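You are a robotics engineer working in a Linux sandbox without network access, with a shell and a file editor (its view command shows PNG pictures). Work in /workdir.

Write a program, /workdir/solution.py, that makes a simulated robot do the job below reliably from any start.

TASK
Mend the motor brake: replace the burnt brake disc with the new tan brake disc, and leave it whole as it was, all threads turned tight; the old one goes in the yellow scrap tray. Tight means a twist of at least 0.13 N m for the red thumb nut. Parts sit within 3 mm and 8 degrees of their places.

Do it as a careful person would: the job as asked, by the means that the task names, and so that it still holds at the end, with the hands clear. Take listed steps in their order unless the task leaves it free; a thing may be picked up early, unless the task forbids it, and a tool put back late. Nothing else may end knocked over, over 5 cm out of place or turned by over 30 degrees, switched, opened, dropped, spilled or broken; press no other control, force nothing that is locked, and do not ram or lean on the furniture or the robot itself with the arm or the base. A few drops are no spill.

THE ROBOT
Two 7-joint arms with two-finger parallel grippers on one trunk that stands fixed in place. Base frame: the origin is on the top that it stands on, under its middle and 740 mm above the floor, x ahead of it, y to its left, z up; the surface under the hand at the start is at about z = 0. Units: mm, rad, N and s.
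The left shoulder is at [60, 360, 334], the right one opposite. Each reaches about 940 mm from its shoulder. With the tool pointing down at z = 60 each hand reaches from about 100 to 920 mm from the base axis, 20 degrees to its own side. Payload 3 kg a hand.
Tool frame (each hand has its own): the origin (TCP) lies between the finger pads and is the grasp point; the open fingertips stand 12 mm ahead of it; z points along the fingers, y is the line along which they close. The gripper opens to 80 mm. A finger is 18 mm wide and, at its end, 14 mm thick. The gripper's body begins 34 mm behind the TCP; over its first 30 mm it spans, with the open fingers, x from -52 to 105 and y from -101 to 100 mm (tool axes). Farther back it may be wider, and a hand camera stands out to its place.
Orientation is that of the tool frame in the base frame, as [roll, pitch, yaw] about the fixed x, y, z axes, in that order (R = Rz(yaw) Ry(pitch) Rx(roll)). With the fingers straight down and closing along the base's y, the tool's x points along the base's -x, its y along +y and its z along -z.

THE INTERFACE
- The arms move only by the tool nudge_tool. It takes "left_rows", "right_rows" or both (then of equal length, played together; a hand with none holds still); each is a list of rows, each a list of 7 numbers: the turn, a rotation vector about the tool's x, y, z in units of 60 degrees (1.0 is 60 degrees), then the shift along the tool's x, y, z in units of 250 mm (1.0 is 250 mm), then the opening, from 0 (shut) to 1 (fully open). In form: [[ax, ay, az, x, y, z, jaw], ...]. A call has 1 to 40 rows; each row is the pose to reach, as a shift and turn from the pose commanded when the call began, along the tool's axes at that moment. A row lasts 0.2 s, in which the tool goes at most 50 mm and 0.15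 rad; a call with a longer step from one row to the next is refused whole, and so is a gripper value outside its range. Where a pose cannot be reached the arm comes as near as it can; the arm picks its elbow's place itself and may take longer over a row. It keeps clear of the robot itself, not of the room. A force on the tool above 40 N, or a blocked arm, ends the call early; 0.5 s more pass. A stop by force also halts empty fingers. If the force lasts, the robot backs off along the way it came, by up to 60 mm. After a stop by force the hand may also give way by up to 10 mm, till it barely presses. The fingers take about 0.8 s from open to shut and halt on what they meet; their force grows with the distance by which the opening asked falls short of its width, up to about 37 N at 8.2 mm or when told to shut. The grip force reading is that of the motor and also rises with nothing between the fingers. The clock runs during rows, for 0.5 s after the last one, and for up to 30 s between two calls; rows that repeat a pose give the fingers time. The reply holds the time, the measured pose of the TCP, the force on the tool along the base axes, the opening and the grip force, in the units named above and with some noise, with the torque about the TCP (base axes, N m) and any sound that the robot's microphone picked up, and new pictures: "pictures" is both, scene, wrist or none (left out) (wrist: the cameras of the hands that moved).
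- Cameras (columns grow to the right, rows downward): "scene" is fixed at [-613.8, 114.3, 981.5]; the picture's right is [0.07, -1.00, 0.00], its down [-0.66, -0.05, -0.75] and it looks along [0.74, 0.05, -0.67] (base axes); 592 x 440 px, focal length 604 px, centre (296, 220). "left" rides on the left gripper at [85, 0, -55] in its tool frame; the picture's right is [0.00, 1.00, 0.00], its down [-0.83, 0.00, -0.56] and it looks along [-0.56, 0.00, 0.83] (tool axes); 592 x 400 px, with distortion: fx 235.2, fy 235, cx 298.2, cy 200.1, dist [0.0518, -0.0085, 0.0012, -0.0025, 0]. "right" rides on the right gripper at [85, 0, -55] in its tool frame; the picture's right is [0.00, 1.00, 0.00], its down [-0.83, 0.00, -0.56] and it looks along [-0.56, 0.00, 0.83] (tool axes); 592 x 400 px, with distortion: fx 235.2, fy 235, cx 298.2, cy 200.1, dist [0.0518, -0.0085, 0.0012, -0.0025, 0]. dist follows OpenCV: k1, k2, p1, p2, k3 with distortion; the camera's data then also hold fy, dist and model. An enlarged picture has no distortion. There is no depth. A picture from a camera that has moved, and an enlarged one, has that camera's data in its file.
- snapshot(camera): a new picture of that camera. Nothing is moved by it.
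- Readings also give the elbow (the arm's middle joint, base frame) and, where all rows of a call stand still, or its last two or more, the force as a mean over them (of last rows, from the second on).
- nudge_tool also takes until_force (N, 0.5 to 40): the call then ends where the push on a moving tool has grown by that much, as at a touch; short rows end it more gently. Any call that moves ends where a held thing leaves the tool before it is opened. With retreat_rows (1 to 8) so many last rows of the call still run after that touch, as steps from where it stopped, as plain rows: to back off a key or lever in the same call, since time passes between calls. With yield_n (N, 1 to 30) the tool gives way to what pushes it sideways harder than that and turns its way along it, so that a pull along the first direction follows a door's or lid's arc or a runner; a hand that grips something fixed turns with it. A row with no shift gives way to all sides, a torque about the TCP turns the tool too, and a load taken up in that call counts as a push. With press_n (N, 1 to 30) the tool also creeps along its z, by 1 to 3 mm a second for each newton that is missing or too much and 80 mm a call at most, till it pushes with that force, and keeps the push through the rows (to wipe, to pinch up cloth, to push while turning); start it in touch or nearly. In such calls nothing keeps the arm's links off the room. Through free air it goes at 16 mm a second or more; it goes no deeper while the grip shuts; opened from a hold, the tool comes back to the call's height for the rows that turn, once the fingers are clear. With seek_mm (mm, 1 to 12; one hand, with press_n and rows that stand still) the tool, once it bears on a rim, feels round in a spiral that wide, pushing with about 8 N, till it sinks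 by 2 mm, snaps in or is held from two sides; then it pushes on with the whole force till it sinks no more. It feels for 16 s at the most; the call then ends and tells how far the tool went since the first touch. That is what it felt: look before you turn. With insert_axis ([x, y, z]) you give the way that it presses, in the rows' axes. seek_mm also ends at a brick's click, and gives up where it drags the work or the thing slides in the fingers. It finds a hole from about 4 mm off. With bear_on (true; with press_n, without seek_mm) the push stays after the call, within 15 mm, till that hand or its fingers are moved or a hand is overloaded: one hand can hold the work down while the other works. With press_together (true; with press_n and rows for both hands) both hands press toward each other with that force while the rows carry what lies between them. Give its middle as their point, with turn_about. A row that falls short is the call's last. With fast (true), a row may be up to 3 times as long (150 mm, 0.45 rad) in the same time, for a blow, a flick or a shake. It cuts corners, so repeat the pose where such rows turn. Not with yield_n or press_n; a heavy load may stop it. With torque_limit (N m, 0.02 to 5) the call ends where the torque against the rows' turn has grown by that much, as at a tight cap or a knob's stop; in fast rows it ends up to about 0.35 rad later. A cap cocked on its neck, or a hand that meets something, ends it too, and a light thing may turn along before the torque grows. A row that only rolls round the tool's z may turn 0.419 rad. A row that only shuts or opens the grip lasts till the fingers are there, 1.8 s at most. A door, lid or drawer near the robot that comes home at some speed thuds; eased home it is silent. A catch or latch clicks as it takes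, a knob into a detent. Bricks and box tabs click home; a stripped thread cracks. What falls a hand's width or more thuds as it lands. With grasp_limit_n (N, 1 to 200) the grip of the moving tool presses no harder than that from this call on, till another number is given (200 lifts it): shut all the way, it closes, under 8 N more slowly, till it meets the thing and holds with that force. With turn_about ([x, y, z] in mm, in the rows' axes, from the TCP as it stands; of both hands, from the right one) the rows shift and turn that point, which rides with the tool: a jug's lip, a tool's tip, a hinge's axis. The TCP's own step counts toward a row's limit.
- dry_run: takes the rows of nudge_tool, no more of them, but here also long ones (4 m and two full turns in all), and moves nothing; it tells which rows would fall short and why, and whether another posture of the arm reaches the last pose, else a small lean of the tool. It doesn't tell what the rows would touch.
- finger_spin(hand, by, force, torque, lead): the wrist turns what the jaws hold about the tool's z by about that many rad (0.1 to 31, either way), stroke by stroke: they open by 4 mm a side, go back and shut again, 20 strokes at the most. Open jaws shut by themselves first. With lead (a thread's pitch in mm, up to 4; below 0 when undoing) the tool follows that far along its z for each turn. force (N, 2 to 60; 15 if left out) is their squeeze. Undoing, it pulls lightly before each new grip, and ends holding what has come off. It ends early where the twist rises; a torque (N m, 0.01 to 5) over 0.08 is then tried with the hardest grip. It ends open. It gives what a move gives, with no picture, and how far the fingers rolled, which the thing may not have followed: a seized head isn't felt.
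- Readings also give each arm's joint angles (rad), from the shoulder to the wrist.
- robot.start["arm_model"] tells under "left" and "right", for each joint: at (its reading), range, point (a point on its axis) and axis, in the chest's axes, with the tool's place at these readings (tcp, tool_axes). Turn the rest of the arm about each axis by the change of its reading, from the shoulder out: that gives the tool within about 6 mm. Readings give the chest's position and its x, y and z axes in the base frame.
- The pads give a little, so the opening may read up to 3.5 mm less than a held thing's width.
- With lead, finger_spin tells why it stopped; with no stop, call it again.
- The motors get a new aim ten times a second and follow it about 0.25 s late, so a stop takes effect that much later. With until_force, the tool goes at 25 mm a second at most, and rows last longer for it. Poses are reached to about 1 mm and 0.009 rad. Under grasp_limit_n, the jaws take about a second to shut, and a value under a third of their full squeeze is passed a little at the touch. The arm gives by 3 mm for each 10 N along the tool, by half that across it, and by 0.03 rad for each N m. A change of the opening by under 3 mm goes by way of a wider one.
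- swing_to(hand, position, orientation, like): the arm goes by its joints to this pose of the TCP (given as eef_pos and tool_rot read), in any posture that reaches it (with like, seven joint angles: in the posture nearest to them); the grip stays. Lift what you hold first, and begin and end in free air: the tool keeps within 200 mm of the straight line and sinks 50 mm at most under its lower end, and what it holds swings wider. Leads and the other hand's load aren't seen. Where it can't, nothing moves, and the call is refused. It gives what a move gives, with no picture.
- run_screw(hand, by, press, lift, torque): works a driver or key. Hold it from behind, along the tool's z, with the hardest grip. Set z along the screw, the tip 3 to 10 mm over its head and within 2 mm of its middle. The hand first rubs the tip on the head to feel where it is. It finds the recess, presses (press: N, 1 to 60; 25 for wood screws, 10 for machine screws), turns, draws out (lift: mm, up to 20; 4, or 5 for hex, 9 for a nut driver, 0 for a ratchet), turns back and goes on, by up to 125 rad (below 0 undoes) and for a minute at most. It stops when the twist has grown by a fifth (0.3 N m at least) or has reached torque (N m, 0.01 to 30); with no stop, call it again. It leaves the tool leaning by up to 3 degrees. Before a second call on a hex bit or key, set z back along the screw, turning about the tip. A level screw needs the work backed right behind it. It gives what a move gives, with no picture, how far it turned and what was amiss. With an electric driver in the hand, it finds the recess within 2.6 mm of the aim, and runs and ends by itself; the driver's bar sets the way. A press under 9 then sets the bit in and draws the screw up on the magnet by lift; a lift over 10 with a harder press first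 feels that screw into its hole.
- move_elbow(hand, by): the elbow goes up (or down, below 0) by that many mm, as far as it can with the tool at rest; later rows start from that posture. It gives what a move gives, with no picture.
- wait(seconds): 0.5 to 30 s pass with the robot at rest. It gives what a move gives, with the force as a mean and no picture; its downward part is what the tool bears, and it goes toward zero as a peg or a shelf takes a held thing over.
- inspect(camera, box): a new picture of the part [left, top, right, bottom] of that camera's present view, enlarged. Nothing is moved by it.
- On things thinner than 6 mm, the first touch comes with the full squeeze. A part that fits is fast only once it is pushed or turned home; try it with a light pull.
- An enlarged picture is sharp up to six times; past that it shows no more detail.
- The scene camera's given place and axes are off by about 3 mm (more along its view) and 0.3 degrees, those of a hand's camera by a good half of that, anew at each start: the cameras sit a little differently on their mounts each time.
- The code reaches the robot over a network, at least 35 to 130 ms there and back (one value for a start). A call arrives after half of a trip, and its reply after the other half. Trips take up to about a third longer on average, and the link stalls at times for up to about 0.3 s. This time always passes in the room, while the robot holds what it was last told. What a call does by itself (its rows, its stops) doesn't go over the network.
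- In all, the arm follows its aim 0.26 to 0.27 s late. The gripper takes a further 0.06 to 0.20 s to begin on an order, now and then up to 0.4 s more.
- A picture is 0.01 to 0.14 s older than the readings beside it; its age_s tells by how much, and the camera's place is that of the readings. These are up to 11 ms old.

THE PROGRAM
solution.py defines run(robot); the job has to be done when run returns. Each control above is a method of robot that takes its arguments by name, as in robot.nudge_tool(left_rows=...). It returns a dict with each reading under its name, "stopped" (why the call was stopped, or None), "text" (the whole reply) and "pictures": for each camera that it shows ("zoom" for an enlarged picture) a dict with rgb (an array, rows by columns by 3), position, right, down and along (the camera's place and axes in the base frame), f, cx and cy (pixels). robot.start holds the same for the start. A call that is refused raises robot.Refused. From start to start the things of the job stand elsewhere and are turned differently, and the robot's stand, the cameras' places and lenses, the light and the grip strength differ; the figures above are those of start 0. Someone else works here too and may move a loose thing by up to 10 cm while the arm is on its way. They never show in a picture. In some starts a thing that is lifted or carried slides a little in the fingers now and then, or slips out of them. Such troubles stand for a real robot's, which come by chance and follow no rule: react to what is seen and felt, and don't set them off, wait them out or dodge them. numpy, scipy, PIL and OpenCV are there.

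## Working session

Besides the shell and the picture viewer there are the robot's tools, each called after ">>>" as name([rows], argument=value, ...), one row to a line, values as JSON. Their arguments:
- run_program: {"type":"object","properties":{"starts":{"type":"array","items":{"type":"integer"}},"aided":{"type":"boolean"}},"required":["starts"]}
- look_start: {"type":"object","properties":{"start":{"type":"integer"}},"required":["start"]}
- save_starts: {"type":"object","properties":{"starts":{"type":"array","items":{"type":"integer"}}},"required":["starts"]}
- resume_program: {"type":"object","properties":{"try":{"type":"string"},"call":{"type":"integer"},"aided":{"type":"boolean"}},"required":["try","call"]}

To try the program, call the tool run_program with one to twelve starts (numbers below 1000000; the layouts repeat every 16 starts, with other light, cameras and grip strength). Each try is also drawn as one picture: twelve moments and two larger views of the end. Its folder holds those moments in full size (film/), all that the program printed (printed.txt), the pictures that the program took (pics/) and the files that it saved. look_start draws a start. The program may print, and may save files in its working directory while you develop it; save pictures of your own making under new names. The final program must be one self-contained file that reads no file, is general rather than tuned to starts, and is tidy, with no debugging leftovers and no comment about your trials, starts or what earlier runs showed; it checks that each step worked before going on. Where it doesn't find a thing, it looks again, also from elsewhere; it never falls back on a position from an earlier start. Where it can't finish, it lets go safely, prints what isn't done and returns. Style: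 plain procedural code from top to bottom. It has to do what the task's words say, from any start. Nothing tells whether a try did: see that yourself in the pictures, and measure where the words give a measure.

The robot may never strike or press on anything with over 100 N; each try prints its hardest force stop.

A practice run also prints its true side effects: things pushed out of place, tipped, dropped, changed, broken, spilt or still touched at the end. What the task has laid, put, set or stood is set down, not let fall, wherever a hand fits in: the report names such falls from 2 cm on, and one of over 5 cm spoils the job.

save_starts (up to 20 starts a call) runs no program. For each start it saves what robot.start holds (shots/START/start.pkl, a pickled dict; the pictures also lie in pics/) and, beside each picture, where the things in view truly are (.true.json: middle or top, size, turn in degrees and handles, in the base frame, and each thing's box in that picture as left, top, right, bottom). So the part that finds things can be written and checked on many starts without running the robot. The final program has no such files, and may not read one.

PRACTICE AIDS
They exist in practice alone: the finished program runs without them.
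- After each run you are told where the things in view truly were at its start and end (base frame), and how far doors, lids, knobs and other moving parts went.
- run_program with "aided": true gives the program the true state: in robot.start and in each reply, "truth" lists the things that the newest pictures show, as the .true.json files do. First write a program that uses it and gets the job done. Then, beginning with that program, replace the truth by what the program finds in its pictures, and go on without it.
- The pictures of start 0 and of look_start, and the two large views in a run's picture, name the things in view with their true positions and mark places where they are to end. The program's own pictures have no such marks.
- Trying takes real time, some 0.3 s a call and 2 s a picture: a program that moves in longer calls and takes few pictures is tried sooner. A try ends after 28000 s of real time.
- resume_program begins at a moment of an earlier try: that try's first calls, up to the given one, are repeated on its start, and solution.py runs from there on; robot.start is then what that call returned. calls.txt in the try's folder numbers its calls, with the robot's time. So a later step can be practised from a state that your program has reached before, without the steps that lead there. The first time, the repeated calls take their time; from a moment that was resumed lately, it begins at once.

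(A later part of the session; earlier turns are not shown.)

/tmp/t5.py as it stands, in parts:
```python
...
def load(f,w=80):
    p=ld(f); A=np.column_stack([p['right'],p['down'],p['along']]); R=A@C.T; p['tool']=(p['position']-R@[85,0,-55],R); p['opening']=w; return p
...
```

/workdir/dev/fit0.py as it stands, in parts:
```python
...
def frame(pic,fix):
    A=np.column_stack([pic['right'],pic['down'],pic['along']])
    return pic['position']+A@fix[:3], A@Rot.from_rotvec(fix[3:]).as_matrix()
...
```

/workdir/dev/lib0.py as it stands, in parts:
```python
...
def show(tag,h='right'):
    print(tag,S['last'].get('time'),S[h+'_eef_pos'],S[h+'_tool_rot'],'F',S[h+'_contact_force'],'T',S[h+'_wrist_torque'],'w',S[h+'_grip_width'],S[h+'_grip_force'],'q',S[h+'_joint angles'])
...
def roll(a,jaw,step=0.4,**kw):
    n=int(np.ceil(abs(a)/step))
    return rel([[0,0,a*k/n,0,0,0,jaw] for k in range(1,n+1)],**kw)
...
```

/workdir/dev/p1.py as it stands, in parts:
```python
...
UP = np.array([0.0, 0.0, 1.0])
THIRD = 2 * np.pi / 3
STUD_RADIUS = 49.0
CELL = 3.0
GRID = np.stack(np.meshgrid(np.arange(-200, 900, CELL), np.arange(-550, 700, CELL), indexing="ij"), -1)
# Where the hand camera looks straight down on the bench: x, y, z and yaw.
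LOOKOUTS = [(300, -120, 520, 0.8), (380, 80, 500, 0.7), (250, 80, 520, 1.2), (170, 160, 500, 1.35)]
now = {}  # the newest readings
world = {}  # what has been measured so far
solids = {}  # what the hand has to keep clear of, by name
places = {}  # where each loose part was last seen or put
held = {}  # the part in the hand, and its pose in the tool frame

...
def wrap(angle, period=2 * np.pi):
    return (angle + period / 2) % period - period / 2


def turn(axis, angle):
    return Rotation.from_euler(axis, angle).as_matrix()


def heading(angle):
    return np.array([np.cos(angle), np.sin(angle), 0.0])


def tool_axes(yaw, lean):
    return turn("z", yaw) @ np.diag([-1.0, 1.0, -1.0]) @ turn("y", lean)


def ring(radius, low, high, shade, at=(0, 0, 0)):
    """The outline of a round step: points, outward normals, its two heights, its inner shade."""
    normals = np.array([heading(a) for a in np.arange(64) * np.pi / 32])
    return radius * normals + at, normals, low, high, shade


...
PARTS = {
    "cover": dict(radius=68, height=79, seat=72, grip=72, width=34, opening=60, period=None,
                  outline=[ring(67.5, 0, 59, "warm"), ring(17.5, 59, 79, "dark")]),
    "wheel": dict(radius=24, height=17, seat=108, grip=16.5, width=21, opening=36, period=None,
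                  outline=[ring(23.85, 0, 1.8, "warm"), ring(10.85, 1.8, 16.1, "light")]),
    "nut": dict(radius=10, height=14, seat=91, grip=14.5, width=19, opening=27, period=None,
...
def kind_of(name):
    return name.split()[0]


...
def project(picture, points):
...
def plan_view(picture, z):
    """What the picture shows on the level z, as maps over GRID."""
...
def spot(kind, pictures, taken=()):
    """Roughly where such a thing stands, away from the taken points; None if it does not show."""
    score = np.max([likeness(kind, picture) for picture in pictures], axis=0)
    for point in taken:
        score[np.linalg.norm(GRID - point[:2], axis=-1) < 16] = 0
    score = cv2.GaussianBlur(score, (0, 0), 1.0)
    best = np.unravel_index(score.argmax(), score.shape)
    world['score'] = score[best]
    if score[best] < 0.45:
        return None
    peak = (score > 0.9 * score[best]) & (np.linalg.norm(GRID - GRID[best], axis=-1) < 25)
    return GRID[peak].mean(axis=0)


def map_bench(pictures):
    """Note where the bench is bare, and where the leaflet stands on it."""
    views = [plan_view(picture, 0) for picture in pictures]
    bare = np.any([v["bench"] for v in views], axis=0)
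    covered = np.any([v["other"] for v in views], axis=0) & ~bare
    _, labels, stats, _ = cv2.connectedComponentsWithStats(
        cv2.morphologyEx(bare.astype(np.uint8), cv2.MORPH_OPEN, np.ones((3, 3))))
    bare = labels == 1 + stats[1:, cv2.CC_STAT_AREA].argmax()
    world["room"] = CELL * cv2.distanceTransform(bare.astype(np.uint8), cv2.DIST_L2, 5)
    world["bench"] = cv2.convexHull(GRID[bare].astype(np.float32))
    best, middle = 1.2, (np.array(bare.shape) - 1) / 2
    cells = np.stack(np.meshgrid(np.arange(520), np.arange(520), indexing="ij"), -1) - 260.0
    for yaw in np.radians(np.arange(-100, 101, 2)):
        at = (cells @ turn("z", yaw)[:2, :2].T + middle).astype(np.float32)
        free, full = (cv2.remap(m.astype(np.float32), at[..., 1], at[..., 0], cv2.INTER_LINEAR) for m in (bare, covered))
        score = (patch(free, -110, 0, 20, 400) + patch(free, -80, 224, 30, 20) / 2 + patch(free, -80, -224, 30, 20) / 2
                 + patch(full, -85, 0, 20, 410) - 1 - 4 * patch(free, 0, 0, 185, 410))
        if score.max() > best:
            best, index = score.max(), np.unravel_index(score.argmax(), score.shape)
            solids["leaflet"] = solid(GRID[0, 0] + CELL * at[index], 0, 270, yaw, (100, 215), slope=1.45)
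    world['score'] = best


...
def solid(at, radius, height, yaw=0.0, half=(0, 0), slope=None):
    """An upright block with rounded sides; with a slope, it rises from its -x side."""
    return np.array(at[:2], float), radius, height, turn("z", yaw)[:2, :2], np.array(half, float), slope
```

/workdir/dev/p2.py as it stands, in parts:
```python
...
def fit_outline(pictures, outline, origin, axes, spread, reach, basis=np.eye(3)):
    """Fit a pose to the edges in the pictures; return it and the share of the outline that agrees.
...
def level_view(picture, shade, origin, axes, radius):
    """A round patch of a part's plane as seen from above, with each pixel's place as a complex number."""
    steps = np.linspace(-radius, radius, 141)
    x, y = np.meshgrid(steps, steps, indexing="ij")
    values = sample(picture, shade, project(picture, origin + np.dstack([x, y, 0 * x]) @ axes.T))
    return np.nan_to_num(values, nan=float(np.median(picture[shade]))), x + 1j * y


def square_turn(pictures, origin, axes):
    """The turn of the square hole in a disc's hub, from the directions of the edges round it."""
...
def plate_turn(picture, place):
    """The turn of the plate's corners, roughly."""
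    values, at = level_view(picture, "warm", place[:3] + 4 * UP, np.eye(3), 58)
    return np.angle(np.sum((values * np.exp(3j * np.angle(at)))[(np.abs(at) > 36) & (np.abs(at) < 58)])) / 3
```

```bash
cd /workdir; python3 - <<'E'
s=open('dev/p1.py').read()
s=s.replace('''held = {}  # the part''','''seats = {}  # where each part belongs
held = {}  # the part''')
s=s.replace('''CELL = 3.0
''','''NUTS = ["nut 1", "nut 2", "nut 3"]
STROKE = 1.66  # the widest turn of a nut that keeps the fingers off the plate's boss
TWIST = 0.22  # N m, for the nuts
LEANS = (0, 0.12, -0.12, 0.24, -0.24, 0.36, -0.36, 0.5, -0.5)
CELL = 3.0
''')
s=s.replace("    world['score'] = score[best]\n","").replace("    world['score'] = best\n","")
s=s.replace('''    for point in taken:
''','''    cells = np.dstack([GRID, np.zeros(score.shape)])
    for name in {"mast", "leaflet", "tray"} & set(solids) - {kind}:
        score[gap(cells, solids[name]) < (30 if name == "mast" else -5)] = 0
    score[GRID[..., 0] < -60] = 0
    for point in taken:
''')
s=s.replace('''    world["bench"] = cv2.convexHull(GRID[bare].astype(np.float32))
''','''    top = cv2.fillConvexPoly(np.zeros(bare.shape, np.uint8), cv2.convexHull(cv2.findNonZero(bare.astype(np.uint8))), 1)
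    world["edge"] = CELL * cv2.distanceTransform(top, cv2.DIST_L2, 5)
''')
s=s.replace("0, 270, yaw, (100, 215), slope=1.45)","6, 275, yaw, (100, 215), slope=1.45)")
s=s.replace("GRID[0, 0] + CELL * at[index], 6","GRID[0, 0] + CELL * at[index], 6")
open('dev/p1.py','w').write(s)
E
cat > dev/p3.py <<'E'


# ---------------------------------------------------------------- keeping clear

def gap(points, block):
    """How far points lie outside a solid."""
    at, radius, height, axes, half, slope = block
    local = (points[..., :2] - at) @ axes
    aside = np.linalg.norm(np.maximum(np.abs(local) - half, 0), axis=-1) - radius
    above = points[..., 2] - height
    if slope:
        above = np.maximum(above, (points[..., 2] - slope * (local[..., 0] + half[0])) / np.hypot(1, slope))
    return np.maximum(aside, above)


def lattice(xs, ys, zs):
    return np.stack(np.meshgrid(xs, ys, zs), -1).reshape(-1, 3)


def hand_points(opening):
    """Points on the fingers, the gripper's body, its camera and the wrist, in the tool frame."""
    sides = np.array([[-1], [1]])
    body, camera = np.linspace(-101, 101, 21), np.linspace(-13, 13, 4)
    return np.concatenate([
        lattice([-9, 9], sides * (opening / 2 + np.array([0, 15])), [12, -8]),
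        lattice([-10, 10], sides * (opening / 2 + 28), [-24]),
        lattice([-20, -10, 0, 10, 20], body, [-35]),
        lattice([-23, 23], body, [-47, -60, -80, -110]),
        lattice([-27, 27], body[6:15], [-47, -58]),
        lattice([-31, 31], body[6:15], [-70, -95]),
        lattice([-53, -42, -32], np.linspace(-17, 17, 5), [-45, -58, -70, -84]),
        *[lattice([x], camera, [z]) for x, z in ((75, -62), (85, -56), (95, -50), (102, -59), (108, -68))],
        lattice([40, 50, 60, 70], [0], [-75]),
        [70 * heading(a) - 150 * UP for a in np.arange(12) * np.pi / 6],
    ])


def clearance(poses, opening, skip=()):
    """The least gap between the hand at these poses, with what it holds, and the things round it."""
    blocks = [block for name, block in solids.items() if name not in skip]
    blocks += [solid(place, PARTS[kind_of(name)]["radius"], place[2] + PARTS[kind_of(name)]["height"])
               for name, place in places.items() if name not in skip]
    body, points = hand_points(opening), []
    for pose in poses:
        axes = tool_axes(*pose[3:])
        points.append(pose[:3] + body @ axes.T)
        points.append(points[-1][-12:] - 90 * heading(bearing(pose)))
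        if held:
            radius = PARTS[kind_of(held["name"])]["radius"]
            steps = np.linspace(-radius, radius, 2 * (radius // 10) + 3)
            underside = lattice(steps, steps, [0])
            underside *= np.minimum(1, radius / (np.linalg.norm(underside, axis=1, keepdims=True) + 1e-9))
            points.append(pose[:3] + (held["at"] + underside @ held["axes"].T) @ axes.T)
    points = np.concatenate(points)
    return min(gap(points, block).min() for block in blocks)


def bearing(point):
    return np.arctan2(*(point[:2] - world["shoulder"])[::-1])


def in_reach(pose):
    """Whether the arm takes this pose without folding up, stretching out or running out of roll."""
    wrist = pose[:3] - 207 * tool_axes(*pose[3:])[:, 2]
    return 335 < np.linalg.norm(wrist[:2] - world["shoulder"]) < 790 and -1.8 < pose[3] - bearing(pose) < 3.4


# ---------------------------------------------------------------- moving

def note(reply):
    now.update(reply)
    return reply


def tool():
    return np.array(now["right_eef_pos"], float), Rotation.from_euler("xyz", now["right_tool_rot"]).as_matrix()


def hand():
    position, axes = tool()
    middle = bearing(position) + 0.8
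    yaw = middle + wrap(np.arctan2(-axes[0, 1], axes[1, 1]) - middle)
    return np.array([*position, yaw, np.arctan2(axes[2, 0], -axes[2, 2])])


def raised(pose, by):
    return pose + [0, 0, by, 0, 0]


def path(start, goals, step):
    poses = []
    for goal in goals:
        count = int(max(np.linalg.norm((goal - start)[:3]) / step, np.linalg.norm((goal - start)[3:]) / 0.13)) + 1
        poses += [start + (goal - start) * k / count for k in range(1, count + 1)]
        start = goal
    return poses


def rows_for(poses):
    position, axes = tool()
    return [[*Rotation.from_matrix(axes.T @ tool_axes(*pose[3:])).as_rotvec() * 3 / np.pi,
             *axes.T @ (pose[:3] - position) / 250, world["opening"] / 80] for pose in poses]


def play(robot, rows, **options):
    """Play rows and tell whether they ran through; a part that has left the fingers is a trouble."""
    stopped = note(robot.nudge_tool(right_rows=rows, **options))["stopped"]
    if held and now["right_grip_width"] < PARTS[kind_of(held["name"])]["width"] - 6:
        position, axes = tool()
        name = held["name"]
        places[name] = np.array([*(position + axes @ held["at"])[:2], 0, 0])
        held.clear()
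        raise RuntimeError(f"the {name} slipped out of the fingers")
    return not stopped


def move(robot, *goals, step=30, **options):
    poses = path(hand(), goals, step)
    return all(play(robot, rows_for(poses[k:k + 40]), **options) for k in range(0, len(poses), 40))


def settle(robot, pose):
    """Correct the hand's place till it lies well within the arm's usual error."""
    for _ in range(5):
        move(robot, pose)
        if np.linalg.norm((hand() - pose)[:2]) < 0.35:
            return


def set_jaws(robot, opening):
    world["opening"] = opening
    play(robot, [[0, 0, 0, 0, 0, 0, opening / 80]])


def ways_to(goal):
    """Ways to a pose, each as low as is safe: straight there, then with the turn made over the brake."""
    start = hand()
    if np.abs(goal - start)[[0, 1]].max() < 8 and np.abs(goal - start)[3:].max() < 0.03:
        yield [goal]
        return
    routes = [[start, goal]]
    if "cover" in seats:
        hub = seats["cover"][:2]
        yaws = np.clip([start[3], goal[3]], bearing(hub) - 1.75, bearing(hub) + 3.35)
        routes.append([start, np.array([*hub, 0, yaws[0], start[4]]), np.array([*hub, 0, yaws[1], goal[4]]), goal])
        if abs(goal[3] - start[3]) > 0.6 and min(np.linalg.norm(end[:2] - hub) for end in (start, goal)) < 300:
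            routes.reverse()
    for route in routes:
        for z in np.arange(min(start[2], goal[2]), 460, 15):
            way = [np.array([*pose[:2], z, *pose[3:]]) for pose in route]
            way[0][2], way[-1][2] = max(z, start[2]), max(z, goal[2])
            if clearance(path(way[0], way, 20), max(world["opening"], now["right_grip_width"])) > 14:
                yield way + [goal]
                break


def approach(robot, poses, height):
    """Travel to this height over the first pose that the arm can take, and return that pose."""
    for pose in poses:
        for way in ways_to(raised(pose, height)):
            trial = path(hand(), way + [pose], 40)
            if "every row is in reach" in robot.dry_run(right_rows=rows_for(trial[::-1 - len(trial) // 40][::-1]))["text"]:
                if not move(robot, *way):
                    raise RuntimeError("the hand met something on its way")
                if np.linalg.norm((hand() - way[-1])[:3]) < 6:
                    return pose
                break
    raise RuntimeError("the hand cannot get there")


def free_poses(pose_at, opening, skip, leans, yaw):
    """Poses pose_at(yaw, lean) that keep clear, best first: upright, roomy and near the given yaw."""
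    rated = []
    for lean in leans:
        for swing in np.arange(-1.75, 3.4, np.pi / 36):
            pose = pose_at(bearing(pose_at(0, 0)) + swing, lean)
            room = clearance([pose], opening, skip) if in_reach(pose) else 0
            if room > 2:
                cost = 5 * abs(lean - leans[0]) + 12 / min(room, 30) + 0.2 * abs(pose[3] - yaw) + 0.1 * (swing - 0.5) ** 2
                rated.append((cost, pose))
    return [pose for _, pose in sorted(rated, key=lambda pair: pair[0])]


# ---------------------------------------------------------------- looking

def keep(reply, name):
    note(reply)
    return dict(reply["pictures"][name], tool=tool(), opening=now["right_grip_width"])


def look(robot):
    return keep(robot.snapshot(camera="right"), "right")


def zoom(robot, point, radius):
    """An enlarged picture of a ball of this radius about a point."""
    (position, axes), lens = tool(), world["lens"]
    back = axes @ lens["tool"][1].T
    view = dict(lens, position=position + back @ (lens["position"] - lens["tool"][0]),
                **{key: back @ lens[key] for key in ("right", "down", "along")})
    size = np.array(lens["rgb"].shape[1::-1])
    half = np.clip(radius * lens["f"] / ((point - view["position"]) @ view["along"]) / size[1], 1 / 12, 0.5) * size
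    middle = np.clip(project(view, point), half, size - half)
    return keep(robot.inspect(camera="right", box=[int(v) for v in (*(middle - half), *(middle + half))]), "zoom")


def lookouts(robot):
    """Pictures from high over the bench, one after the other."""
    for *eye, yaw in LOOKOUTS:
        approach(robot, [np.array([*(eye - tool_axes(yaw, 0.6) @ [85, 0, -55]), yaw, 0.6])], 0)
        yield look(robot)


def search(robot, name, wrong):
    """Find a loose thing roughly: from here, or else from high over the bench."""
    taken = wrong + [place for other, place in places.items() if other != name]
    at = spot(kind_of(name), [look(robot)], taken)
    if at is None:
        at = spot(kind_of(name), list(lookouts(robot)), taken)
    if at is None:
        raise RuntimeError(f"the {name} is nowhere to be seen")
    return np.array([*at, 0, 0])


def measure(robot, name, place):
    """The exact place of a part that stands upright about here, or None."""
    kind, part = kind_of(name), PARTS[kind_of(name)]
    picture = zoom(robot, place[:3] + part["height"] / 2 * UP, 1.15 * part["radius"] + 12)
    yaw = place[3] + wrap(plate_turn(picture, place) - place[3], THIRD) if kind == "plate" else place[3]
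    spread = [8, 8, 0, 0, 0, 0.2 * (kind == "plate")]
    origin, axes, share = fit_outline([picture], part["outline"], place[:3], turn("z", yaw), spread, 8)
    if share < 0.6:
        return None
    return np.array([*origin, square_turn([picture], origin, np.eye(3)) if kind == "disc" else np.arctan2(axes[1, 0], axes[0, 0])])


def locate_tray(robot, pictures):
    at = spot("tray", pictures)
    if at is None:
        pictures = list(lookouts(robot))
        at = spot("tray", pictures)
    if at is None:
        raise RuntimeError("the tray is nowhere to be seen")
    outlines = []
    for picture in pictures:
        labels = cv2.connectedComponents(plan_view(picture, 28)["warm"].astype(np.uint8))[1]
        cells = GRID[(labels == labels[tuple(((at - GRID[0, 0]) / CELL).astype(int))]) & (labels > 0)]
        if len(cells):
            outlines.append(cv2.minAreaRect(cells.astype(np.float32)))
    middle, size, degrees = min(outlines, key=lambda box: np.abs(np.sort(box[1]) - [120, 140]).sum())
    solids["tray"] = solid(middle, 8, 31, np.radians(degrees), (63, 53) if size[0] > size[1] else (53, 63))


# ---------------------------------------------------------------- taking and putting

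def grip_pose(kind, place, yaw, lean):
    """The pose that has the pads' lower half on the part's hub and the fingertips just over its flange."""
    height = PARTS[kind]["grip"] - 12 + 6 * np.cos(lean) + 9 * abs(np.sin(lean))
    return np.array([*(place[:3] + height * UP - 6 * tool_axes(yaw, lean)[:, 2]), yaw, lean])


def carry_pose(place, yaw, lean):
    """The pose that has the held part at this place."""
    return np.array([*(place[:3] - tool_axes(yaw, lean) @ held["at"]), yaw, lean])


def held_place():
    position, axes = tool()
    part_axes = axes @ held["axes"]
    return np.array([*(position + axes @ held["at"]), np.arctan2(part_axes[1, 0], part_axes[0, 0])])


def grasp(robot, name):
    """Shut the jaws on a part and note how it lies in them."""
    set_jaws(robot, 0)
    if abs(now["right_grip_width"] - PARTS[kind_of(name)]["width"]) > 2.5:
        raise RuntimeError(f"the fingers did not close on the {name}")
    (position, axes), place = tool(), places.pop(name)
    held.update(name=name, at=axes.T @ (place[:3] - position) * [1, 0, 1], axes=axes.T @ turn("z", place[3]), lean=hand()[4])


def release(robot):
    name, place = held["name"], held_place()
    held.clear()
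    places[name] = place
    set_jaws(robot, PARTS[kind_of(name)]["opening"])
    move(robot, raised(hand(), 30))


def pick(robot, name, leans=LEANS):
    """Look where a part is now, and take hold of it."""
    kind, part, wrong = kind_of(name), PARTS[kind_of(name)], []
    set_jaws(robot, part["opening"])
    for _ in range(8):
        if name not in places:
            places[name] = search(robot, name, wrong)
        place = places[name]
        skip = [name] + (world["fixed"] + [other for other in places if places[other][2] > 40] if place[2] > 40 else [])
        poses = free_poses(lambda yaw, lean: grip_pose(kind, place, yaw, lean), part["opening"], skip, leans, hand()[3])
        pose = approach(robot, poses, 60)
        found = place if place[2] > 40 and kind != "cover" else measure(robot, name, place)
        if found is None:
            wrong.append(places.pop(name))
            continue
        places[name] = found
        if np.linalg.norm((found - place)[:2]) < 3:
            pose = grip_pose(kind, found, *pose[3:])
            if not move(robot, raised(pose, 24), step=12) or not move(robot, pose, step=4, until_force=6):
                raise RuntimeError(f"the hand met something over the {name}")
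            return grasp(robot, name)
    raise RuntimeError(f"the {name} was not found")


def lower(robot, pose):
    """Lower the held part till it bears; tell whether that was at the expected height."""
    if move(robot, raised(pose, 5), step=5, until_force=4):
        if move(robot, raised(pose, -14), step=1.5, until_force=3):
            return False
    return hand()[2] < pose[2] + 6


def parking_poses(name):
    """Poses that stand the held part on bare bench, within easy reach and out of the way; best first."""
    radius, cells = PARTS[kind_of(name)]["radius"], GRID[::5, ::5]

    def distance(point):
        return np.linalg.norm(cells - point[:2], axis=-1)

    reach, brake = distance(world["shoulder"]), distance(seats["cover"])
    good = (world["room"][::5, ::5] > max(radius, 35) + 12) & (world["edge"][::5, ::5] > 125) & (reach > 350) & (reach < 760)
    good &= (brake > radius + 140) & (distance(solids["mast"][0]) > 200) & (distance(solids["left arm"][0]) > 230)
    good &= gap(np.dstack([cells, 0 * reach]), solids["tray"]) > radius + 35
    cost = brake / 100 + (np.maximum(430 - reach, 0) + np.maximum(reach - 670, 0)) / 40
    for other, place in places.items():
        good &= distance(place) > radius + PARTS[kind_of(other)]["radius"] + 40
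    for point in [solids["tray"][0]] + [place for other, place in places.items() if other == "disc"]:
        cost += np.maximum(radius + 130 - distance(point), 0) / 25
    for point in world["occupied"]:
        good &= distance(point) > radius + 70
    for cell in cells[good][np.argsort(cost[good])]:
        swing = np.clip(hand()[3] - bearing(cell), -0.8, 2.0)
        for change in (0, -0.4, 0.4, -0.8, 0.8, -1.3, 1.3):
            pose = carry_pose(np.array([*cell, 0]), bearing(cell) + swing + change, held["lean"])
            if in_reach(pose) and -1 < swing + change < 2.2 and clearance([pose], PARTS[kind_of(name)]["opening"]) > 14:
                yield pose
                break


def park(robot):
    """Stand the held part on a free spot of the bench."""
    name = held["name"]
    for _ in range(4):
        pose = approach(robot, parking_poses(name), 35)
        if lower(robot, pose):
            release(robot)
            places[name][2] = 0
            return
        world["occupied"].append(pose[:2])
    raise RuntimeError(f"there is no free spot for the {name}")


def insert(robot, seat, entry, force):
    """Set the held part on its seat; entry is the height at which its underside meets the fit."""
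    name = held["name"]
    period = PARTS[kind_of(name)]["period"] or np.pi / 12
    match = hand()[3] + wrap(seat[3] - held_place()[3])
    yaws = match + period * np.arange(-24, 25)
    yaws = sorted(yaws, key=lambda yaw: abs(yaw - hand()[3]) + (0 if name == "disc" else 9 * abs(wrap(yaw - match))))
    skip = world["fixed"] + [other for other in places if places[other][2] > 40]
    poses = (carry_pose(seat, yaw, 0) for yaw in yaws)
    pose = approach(robot, (pose for pose in poses if in_reach(pose) and clearance([pose], 60, skip) > 5), 128 - seat[2])
    feel_in(robot, pose, entry - seat[2], force)


def feel_in(robot, pose, depth, force):
    """Lower the held part into its fit, trying round about where it stands up on an edge."""
    for k in range(14):
        aim = pose + [*(0.55 * np.sqrt(k) * heading(2.4 * k)[:2]), 0, 0, 0]
        if hand()[2] > aim[2] + depth + 5:
            move(robot, raised(aim, depth + 3), step=5, until_force=force)
        settle(robot, raised(aim, max(depth + 2, hand()[2] - aim[2] + 2 * (k > 0))))
        move(robot, raised(aim, -5), step=2.5, until_force=force)
        if hand()[2] < pose[2] + 2:
            return
        move(robot, raised(hand(), max(aim[2] + depth + 2 - hand()[2], 2)))
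    raise RuntimeError(f"the {held['name']} does not go on")


# ---------------------------------------------------------------- the nuts

def nut_pose(robot, name, rise, side):
    """Travel over a nut's stud; return the pose there at one end of the stroke."""
    seat, axis = seats[name], seats["plate"]
    inward = np.arctan2(*(axis - seat)[1::-1])
    yaws = sorted(inward + np.pi * np.arange(-2, 3), key=lambda yaw: abs(yaw - bearing(seat) - 0.8))
    place = seat + [0, 0, rise, 0]
    ends = [[grip_pose("nut", place, yaw + end * STROKE / 2, 0) for end in (side, 0, -side)] for yaw in yaws]
    skip = world["fixed"] + list(seats)
    return approach(robot, [poses[0] for poses in ends if all(map(in_reach, poses)) and clearance(poses, 27, skip) > 5], 30)


def strokes(robot, way, count, press=0, **options):
    """Turn the nut between the open fingers (way 1 does it up) and end with it gripped."""
    rows, gape = [], PARTS["nut"]["opening"] / 80
    for _ in range(count):
        rolls = [[0, 0, way * STROKE * k / 4 * 3 / np.pi, 0, 0, press / 250] for k in range(5)]
        rows += [[0] * 7] + [roll + [0] for roll in rolls[0 if press else 1:]]
        back = [roll + [gape] for roll in rolls[::-1]]
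        rows += back
    world["opening"] = 0
    return play(robot, rows[:-len(back)], **options)


def comes_off(robot):
    """Pull lightly at the gripped nut and tell whether it follows."""
    start = hand()
    move(robot, raised(start, 3.5), step=2)
    return hand()[2] - start[2] > 2.2 and now["right_contact_force"][2] > -3


def ready_stroke(robot, pose):
    set_jaws(robot, PARTS["nut"]["opening"])
    back = hand()[3] - pose[3]
    count = int(abs(back) / 0.41) + 1
    play(robot, [[0, 0, back * k / count * 3 / np.pi, 0, 0, 0, world["opening"] / 80] for k in range(1, count + 1)])
    move(robot, pose)


def unscrew(robot, name):
    set_jaws(robot, PARTS["nut"]["opening"])
    pose = nut_pose(robot, name, 0, -1)
    if not move(robot, raised(pose, places[name][2] - seats[name][2]), step=4, until_force=6):
        raise RuntimeError(f"the hand met something over the {name}")
    for _ in range(14):
        strokes(robot, -1, 4)
        places[name][2] = min(places[name][2] + 4 * STROKE / (2 * np.pi), seats[name][2] + 6.2)
        if abs(now["right_grip_width"] - PARTS["nut"]["width"]) > 2.5:
            del places[name]
            raise RuntimeError(f"the {name} is not on its stud")
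        if places[name][2] > seats[name][2] + 6:
            low = hand()[2]
            if comes_off(robot):
                places[name][2] += hand()[2] - low
                return grasp(robot, name)
        ready_stroke(robot, raised(pose, places[name][2] - seats[name][2]))
    raise RuntimeError(f"the {name} does not come off")


def screw_on(robot, name):
    """Start the held nut on its stud, run it down and tighten it."""
    pose = nut_pose(robot, name, 6.2, 1)
    feel_in(robot, carry_pose(seats[name] + [0, 0, 6.2, 0], pose[3], 0), 7, 4)
    held.clear()
    places[name] = seats[name] + [0, 0, 6.2, 0]
    move(robot, raised(hand(), 0.5))
    for _ in range(4):
        strokes(robot, 1, 3, press=1.2)
        if not comes_off(robot):
            break
        move(robot, raised(hand(), -5), step=1.5, until_force=3)
        ready_stroke(robot, pose)
    else:
        raise RuntimeError(f"the {name} does not take the thread")
    rise = 5.4
    for _ in range(12):
        ready_stroke(robot, raised(pose, rise - 6.2))
        rise = max(rise - 4 * STROKE / (2 * np.pi), 0)
        if not strokes(robot, 1, 4, torque_limit=0.09):
            break
    for _ in range(8):
        ready_stroke(robot, raised(pose, rise - 6.2))
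        set_jaws(robot, 0)
        rows = [[0, 0, STROKE * k / 34 * 3 / np.pi, 0, 0, 0, 0] for k in range(1, 35)]
        if not play(robot, rows, torque_limit=TWIST) and "torque" in now["stopped"]:
            places[name] = seats[name].copy()
            set_jaws(robot, PARTS["nut"]["opening"])
            return move(robot, raised(hand(), 30))
    raise RuntimeError(f"the {name} does not get tight")


# ---------------------------------------------------------------- the job

def survey(robot):
    """Stand the left arm aside and look the bench over."""
    pictures = [dict(robot.start["pictures"][side]) for side in ("left", "right")]
    note(robot.nudge_tool(left_rows=[[0, 0, 0, 0, 0, -0.16 * k, 1] for k in (1, 2, 3)],
                          right_rows=[[0, 0, 0, 0, 0, -0.12 * k, 1] for k in (1, 2, 3)]))
    aside = solids["left arm"][0] + 480 * heading(1.65)[:2]
    note(robot.swing_to(hand="left", position=[*aside, 620], orientation=[np.pi, 0, 1.65 - np.pi],
                        like=[-1.65, -0.1, 0, 1.5, 0, 1.8, 0]))
    overhead = list(lookouts(robot))
    map_bench(pictures + overhead)
    locate_tray(robot, overhead)
    brake = spot("brake", overhead)
    if brake is None:
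        raise RuntimeError("the brake is nowhere to be seen")
    seats["cover"] = np.array([*brake, PARTS["cover"]["seat"], 0])
    places["cover"] = seats["cover"].copy()
    solids["brake"] = solid(brake, 72, 130)
    disc = spot("disc", overhead)
    if disc is not None:
        places["disc"] = np.array([*disc, 0, 0])


def take_off(robot, name):
    if not held:
        pick(robot, name)
    if name == "cover" and "plate" not in seats:
        seats[name] = held_place() * [1, 1, 0, 1] + [0, 0, PARTS[name]["seat"], 0]
    park(robot)


def measure_brake(robot):
    """Find the open brake's axis and studs, and with them the error of the camera's mount."""
    centre, pictures = seats["cover"][:3] * [1, 1, 0], []
    set_jaws(robot, 80)
    for swing, aside, height in ((1.6, 60, 215), (3.0, 80, 165), (1.0, 85, 160), (-0.2, 60, 270), (-1.4, 70, 175)):
        yaw = bearing(centre) + swing
        approach(robot, [np.array([*(centre + (85 - aside) * heading(yaw) + height * UP), yaw, 0])], 0)
        pictures.append(zoom(robot, centre + 100 * UP, 76))
    values, at = level_view(pictures[0], "red", centre + 102 * UP, np.eye(3), 62)
    yaw = np.angle(np.sum((values > 0.22) * np.exp(3j * np.angle(at)))) / 3
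    outline = [ring(9.75, 93.3, 103.3, "red", STUD_RADIUS * heading(k * THIRD)) for k in range(3)]
    outline += [ring(23.85, 108, 109.8, "dark"), ring(10.85, 109.8, 124.1, "light")]
    spread = [5, 5, 0, 0, 0, 0.1, 1.7, 1.7, 1.7, 0.003, 0.003, 0.003]
    centre, axes, share = fit_outline(pictures, outline, centre, turn("z", yaw), spread, 4)
    if share < 0.6:
        world["mount"] = np.zeros(6)
        raise RuntimeError("the open brake does not look as it should")
    yaw = np.arctan2(axes[1, 0], axes[0, 0])
    solids.update(brake=solid(centre, 68, 78), foot=solid(centre, 82, 12), shaft=solid(centre, 10, 122))
    seats["cover"][:2] = centre[:2]
    for name in ("wheel", "plate", "disc old"):
        seats[name] = np.array([*centre[:2], PARTS[kind_of(name)]["seat"], yaw])
    for k, name in enumerate(NUTS):
        seats[name] = np.array([*(centre + STUD_RADIUS * heading(yaw + k * THIRD))[:2], PARTS["nut"]["seat"], 0])
        solids[f"stud {k}"] = solid(seats[name], 7, 105)
    places.update({name: seat.copy() for name, seat in seats.items() if name != "cover"})
    world["fixed"] = ["brake", "foot", "shaft", "stud 0", "stud 1", "stud 2"]


def remove_nut(robot, name):
    if not held and name in places and places[name][2] > 40:
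        unscrew(robot, name)
    take_off(robot, name)


def measure_square(robot):
    """Find how the shaft's square is turned, from the hole of the disc on it."""
    seat, pictures = seats["disc old"], []
    for swing in (1.4, 0.6, -0.2):
        yaw = bearing(seat) + swing
        approach(robot, [np.array([*(seat[:3] + 65 * heading(yaw) + 100 * UP), yaw, 0])], 0)
        pictures.append(zoom(robot, seat[:3] + 18 * UP, 20))
    seats["disc"] = np.array([*seat[:3], square_turn(pictures, seat[:3], np.eye(3))])


def scrap_old_disc(robot):
    name = "disc old"

    def tray_poses(pose_at, leans):
        middle, _, _, axes, _, _ = solids["tray"]
        spots = [np.array([*(middle + axes @ shift), 4]) for shift in ((0, 0), (14, 0), (-14, 0), (0, 14), (0, -14))]
        return [pose for at in spots for pose in free_poses(lambda yaw, lean: pose_at(at, yaw, lean), 38, ["tray", name], leans, bearing(at))]

    if not held:
        plans = tray_poses(lambda at, yaw, lean: grip_pose("disc", at, yaw, lean), LEANS)
        pick(robot, name, sorted(LEANS, key=lambda lean: abs(lean - plans[0][4])) if plans else LEANS)
    for _ in range(4):
        before = solids["tray"][0]
        pose = approach(robot, tray_poses(carry_pose, [held["lean"] + lean for lean in LEANS[:5]]), 125)
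        locate_tray(robot, [look(robot)])
        if np.linalg.norm(solids["tray"][0] - before) < 10:
            move(robot, raised(pose, 35), step=15)
            if lower(robot, pose):
                release(robot)
                del places[name]
                return
    raise RuntimeError("the old disc does not go into the tray")


def pick_upright(robot, name):
    """Take a part with the hand upright, by way of a free spot if it stands in a tight one."""
    for _ in range(3):
        if not held:
            pick(robot, name)
        if abs(held["lean"]) < 0.05:
            return
        park(robot)
    raise RuntimeError(f"the {name} cannot be taken upright")


def refit(robot, name):
    pick_upright(robot, name)
    insert(robot, seats[name], {"disc": 97, "plate": 104, "wheel": 121, "cover": 78}[name], 8)
    release(robot)
    places[name] = seats[name].copy()


def refit_nut(robot, name):
    pick_upright(robot, name)
    screw_on(robot, name)


def withdraw(robot):
    """Set down what is still held, open the hand and lift it clear."""
    if held:
        move(robot, raised(hand(), -hand()[2]), step=3, until_force=4)
        release(robot)
    set_jaws(robot, min(now["right_grip_width"] + 10, 80))
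    move(robot, raised(hand(), max(260 - hand()[2], 0)))


JOB = [
    ("look the bench over", survey),
    ("take off the cover", take_off, "cover"),
    ("measure the brake", measure_brake),
    ("take off the code wheel", take_off, "wheel"),
    *[(f"take off {name}", remove_nut, name) for name in NUTS],
    ("take off the pressure plate", take_off, "plate"),
    ("measure the shaft's square", measure_square),
    ("put the burnt disc in the tray", scrap_old_disc),
    ("fit the new disc", refit, "disc"),
    ("refit the pressure plate", refit, "plate"),
    *[(f"refit and tighten {name}", refit_nut, name) for name in NUTS],
    ("refit the code wheel", refit, "wheel"),
    ("refit the cover", refit, "cover"),
]


def attempt(robot, text, step, *arguments):
    """Do one step of the job, beginning it anew after a trouble; tell whether it got done."""
    for _ in range(5):
        try:
            step(robot, *arguments)
            return True
        except (RuntimeError, robot.Refused) as trouble:
            print(f"{text}: {trouble}")
            if not held:
                withdraw(robot)
    return False


def begin(robot):
    note(robot.start)
    left, right = (np.add(robot.start["arm_model"][side]["point"][0], now["chest position"])[:2] for side in ("left", "right"))
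    world.update(shoulder=right, mount=np.zeros(6), opening=80, lens=keep(robot.start, "right"), occupied=[], fixed=["brake"])
    solids.update({"mast": solid((0, 0), 45, 100), "left arm": solid(left, 60, 400)})


def run(robot):
    begin(robot)
    for done, entry in enumerate(JOB):
        if not attempt(robot, *entry):
            print("Not done:", ", ".join(text for text, *_ in JOB[done:]))
            break
    withdraw(robot)
E
cat > dev/tail.py <<'E'


# ======================= development hooks =======================
import pickle, base64, zlib, time, builtins, traceback, functools
np.set_printoptions(precision=2, suppress=True, linewidth=200)
_log = open('log.txt', 'w'); _n = [CALL0]; _depth = [0]; _wall = [1e9]
def L(*a): builtins.print(f"{_n[0]:4d} {now.get('time', 0):6.1f}" + ' ' * _depth[0], *a, file=_log, flush=True)
def print(*a): L('!!', *a); builtins.print(*a)
def T(r, names=None):
    t = r.get('truth'); t = t['things'] if isinstance(t, dict) else t
    return [x for x in t or [] if not names or any(n in x['name'] for n in names)]
class Proxy:
    def __init__(s, r): s.r = r; s.start = r.start; s.Refused = r.Refused
    def __getattr__(s, k):
        def f(**kw):
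            _n[0] += 1
            r = getattr(s.r, k)(**kw)
            if k == 'dry_run':
                if 'every row' not in r['text']: L('dry', r['text'][28:120])
                return r
            e = r.get('right_elbow')
            if e: _wall[0] = min(_wall[0], (844 - e[0] + e[1]) / 1.414)
            snd = {a: b for a, b in r.items() if 'sound' in a or 'heard' in a or 'micro' in a}
            if r.get('stopped') or snd or (VERBOSE and k == 'nudge_tool'):
                L('  >', len(kw.get('right_rows', [])), {a: b for a, b in kw.items() if 'rows' not in a}, (r.get('stopped') or '')[11:75], snd or '', r['right_eef_pos'], 'F', r['right_contact_force'], 'T', r['right_wrist_torque'][2], 'w', r['right_grip_width'])
            if k == 'inspect':
                for x in T(r):
                    if x['name'] not in ('leaflet', 'wing nut', 'brk scrap') and np.linalg.norm(np.array(x.get('centre', [0, 0])[:2]) - r['right_eef_pos'][:2]) < 90:
                        L('  true', x['name'], x.get('centre'), x.get('yaw'), x.get('tilt'))
            return r
        return f
def _trace(name, show=lambda a, r: r):
    fn = globals()[name]
    @functools.wraps(fn)
    def g(*a, **k):
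        _depth[0] += 1
        try: r = fn(*a, **k)
        finally: _depth[0] -= 1
        L(name, show(a, r)); return r
    globals()[name] = g
_trace('fit_outline', lambda a, r: (r[0], np.degrees(Rotation.from_matrix(r[1]).as_rotvec()), round(r[2], 2)))
_trace('approach', lambda a, r: (r, 'elbow', now['right_elbow'], 'q', np.round(now['right_joint angles'], 1)))
_trace('search'); _trace('lower', lambda a, r: (r, hand()[2] - a[1][2])); _trace('comes_off', lambda a, r: (r, now['right_contact_force']))
_trace('square_turn', lambda a, r: np.degrees(r)); _trace('locate_tray', lambda a, r: solids['tray'][0])
_trace('grasp', lambda a, r: (a[1], held['at'], now['right_grip_width'], now['right_grip_force'], now['right_contact_force']))
_trace('feel_in', lambda a, r: hand() - a[1]); _trace('measure_brake', lambda a, r: (world['mount'] * [1, 1, 1, 1e3, 1e3, 1e3], seats['plate']))
_pics = [0]; _keep = keep
def keep(reply, name):
    p = _keep(reply, name); _pics[0] += 1
    pickle.dump((dict(p), world.get('mount'), dict(held), T(reply)), open(f'pic_{_n[0]:04d}.pkl', 'wb')); return p
def run(robot):
    robot = Proxy(robot); t0 = time.time()
    if STATE:
        note(robot.start)
        for d, v in zip((world, solids, places, seats, held), pickle.loads(zlib.decompress(base64.b64decode(STATE)))): d.update(v)
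    else: begin(robot)
    try:
        if EXTRA: return extra(robot)
        for i, entry in enumerate(JOB):
            if i < FIRST or i > LAST: continue
            L('=====', i, entry[0], f'real {time.time() - t0:.0f} wall {_wall[0]:.0f}')
            if not attempt(robot, *entry): print('Not done:', entry[0]); break
            pickle.dump((_n[0], (world, solids, places, seats, held)), open(f'state_{i + 1}.pkl', 'wb'))
        withdraw(robot); L('===== end', f'real {time.time() - t0:.0f} wall {_wall[0]:.0f}')
    except Exception: L(traceback.format_exc()); builtins.print('CRASH')
E
cat > dev/build.py <<'E'
"""build.py [clean] [state=runs/x/state_k.pkl] [last=k] [first=k] [v] [extra=file]"""
import sys,pickle,zlib,base64,numpy as np
a=dict((x.split('=')+[1])[:2] for x in sys.argv[1:])
s=open('/workdir/dev/main.py').read()
if 'clean' not in a:
    st,call,first='',0,0
    if 'state' in a:
        call,d=pickle.load(open(a['state'],'rb')); first=int(a['state'].split('state_')[1][:-4])
        for k in('room','edge'): d[0][k]=d[0][k].round().astype(np.int16)
        d[0]['lens']={k:v for k,v in d[0]['lens'].items() if k not in('warm','cool','light','dark','red')}; d[0]['lens']['rgb']=np.zeros_like(d[0]['lens']['rgb'])
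        st=base64.b64encode(zlib.compress(pickle.dumps(d,protocol=4),9)).decode(); print('resume at call',call,'step',first)
    s+=f"\n\nSTATE={st!r}\nCALL0={call}\nFIRST={a.get('first',first)}\nLAST={a.get('last',99)}\nVERBOSE={'v' in a}\nEXTRA={'extra' in a}\n"+open('/workdir/dev/tail.py').read()
    if 'extra' in a: s+=open(a['extra']).read()
open('/workdir/solution.py','w').write(s); compile(s,'s','exec'); print(len(s))
E
cat dev/p1.py dev/p2.py dev/p3.py > dev/main.py; python3 dev/build.py last=3; python3 -m pyflakes dev/main.py 2>&1 | head
```

```text
47689
python3.13: No module named pyflakes
```

>>> run_program(starts=[0,6,8,9], aided=true)

```text
start 0: the program ran to its end; ended at 79 s after 72 calls; force stops 0; side effects: none; picture: runs/019_start0/film.png
truly, at the start (base frame, mm): tan brake disc middle [360.0, 115.0, 10.0], turned -164.0 degrees; brake cover middle [293.0, 187.0, 112.0], turned -135.0 degrees; brk scrap top [202.0, -4.0, 4.0], turned -135.0 degrees; leaflet middle [612.0, 23.0, 133.0], turned -130.0 degrees; wing nut middle [356.0, -16.0, 10.0], turned -147.0 degrees
truly, at the end (base frame, mm): tan brake disc middle [360.0, 115.0, 10.0], turned -164.0 degrees; brake cover middle [293.0, 187.0, 112.0], turned -135.0 degrees; brk scrap top [202.0, -4.0, 4.0], turned -135.0 degrees; yellow scrap tray middle [202.0, -4.0, 15.0], turned -135.0 degrees; wing nut middle [356.0, -16.0, 10.0], turned -147.0 degrees
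look the bench over: the hand cannot get there
look the bench over: the hand cannot get there
look the bench over: the hand cannot get there
look the bench over: the hand cannot get there
look the bench over: the hand cannot get there
Not done: look the bench over

start 6: the program ran to its end; ended at 71 s after 72 calls; force stops 0; side effects: none; picture: runs/019_start6/film.png
truly, at the start (base frame, mm): tan brake disc middle [372.0, 241.0, 10.0], turned -140.0 degrees; brake cover middle [293.0, 187.0, 112.0], turned -135.0 degrees; brk scrap top [93.0, 137.0, 4.0], turned 160.0 degrees; leaflet middle [635.0, 96.0, 133.0], turned -141.0 degrees; wing nut middle [356.0, -16.0, 10.0], turned -147.0 degrees
truly, at the end (base frame, mm): tan brake disc middle [372.0, 241.0, 10.0], turned -140.0 degrees; brake cover middle [293.0, 187.0, 112.0], turned -135.0 degrees; brk scrap top [93.0, 137.0, 4.0], turned 160.0 degrees
look the bench over: the hand cannot get there
look the bench over: the hand cannot get there
look the bench over: the hand cannot get there
look the bench over: the hand cannot get there
look the bench over: the hand cannot get there
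Not done: look the bench over

start 8: the program ran to its end; ended at 71 s after 72 calls; force stops 0; side effects: none; picture: runs/019_start8/film.png
truly, at the start (base frame, mm): tan brake disc middle [165.0, 152.0, 10.0], turned -172.0 degrees; brake cover middle [293.0, 187.0, 112.0], turned -135.0 degrees; brk scrap top [202.0, -4.0, 4.0], turned -135.0 degrees; leaflet middle [694.0, 206.0, 133.0], turned -137.0 degrees; wing nut middle [356.0, -16.0, 10.0], turned -147.0 degrees
truly, at the end (base frame, mm): tan brake disc middle [165.0, 152.0, 10.0], turned -172.0 degrees; brake cover middle [293.0, 187.0, 112.0], turned -135.0 degrees; brk scrap top [202.0, -4.0, 4.0], turned -135.0 degrees; yellow scrap tray middle [202.0, -4.0, 15.0], turned -135.0 degrees; wing nut middle [356.0, -16.0, 10.0], turned -147.0 degrees
look the bench over: the hand cannot get there
look the bench over: the hand cannot get there
look the bench over: the hand cannot get there
look the bench over: the hand cannot get there
look the bench over: the hand cannot get there
Not done: look the bench over

start 9: the program ran to its end; ended at 76 s after 72 calls; force stops 0; side effects: none; picture: runs/019_start9/film.png
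truly, at the start (base frame, mm): tan brake disc middle [363.0, 128.0, 10.0], turned -64.0 degrees; brake cover middle [223.0, 117.0, 112.0], turned -135.0 degrees; brk scrap top [131.0, -74.0, 4.0], turned -135.0 degrees; leaflet middle [581.0, -57.0, 133.0], turned -135.0 degrees
truly, at the end (base frame, mm): tan brake disc middle [363.0, 128.0, 10.0], turned -64.0 degrees; brake cover middle [223.0, 117.0, 112.0], turned -135.0 degrees; brk scrap top [131.0, -74.0, 4.0], turned -135.0 degrees
look the bench over: the hand cannot get there
look the bench over: the hand cannot get there
look the bench over: the hand cannot get there
look the bench over: the hand cannot get there
look the bench over: the hand cannot get there
Not done: look the bench over
```

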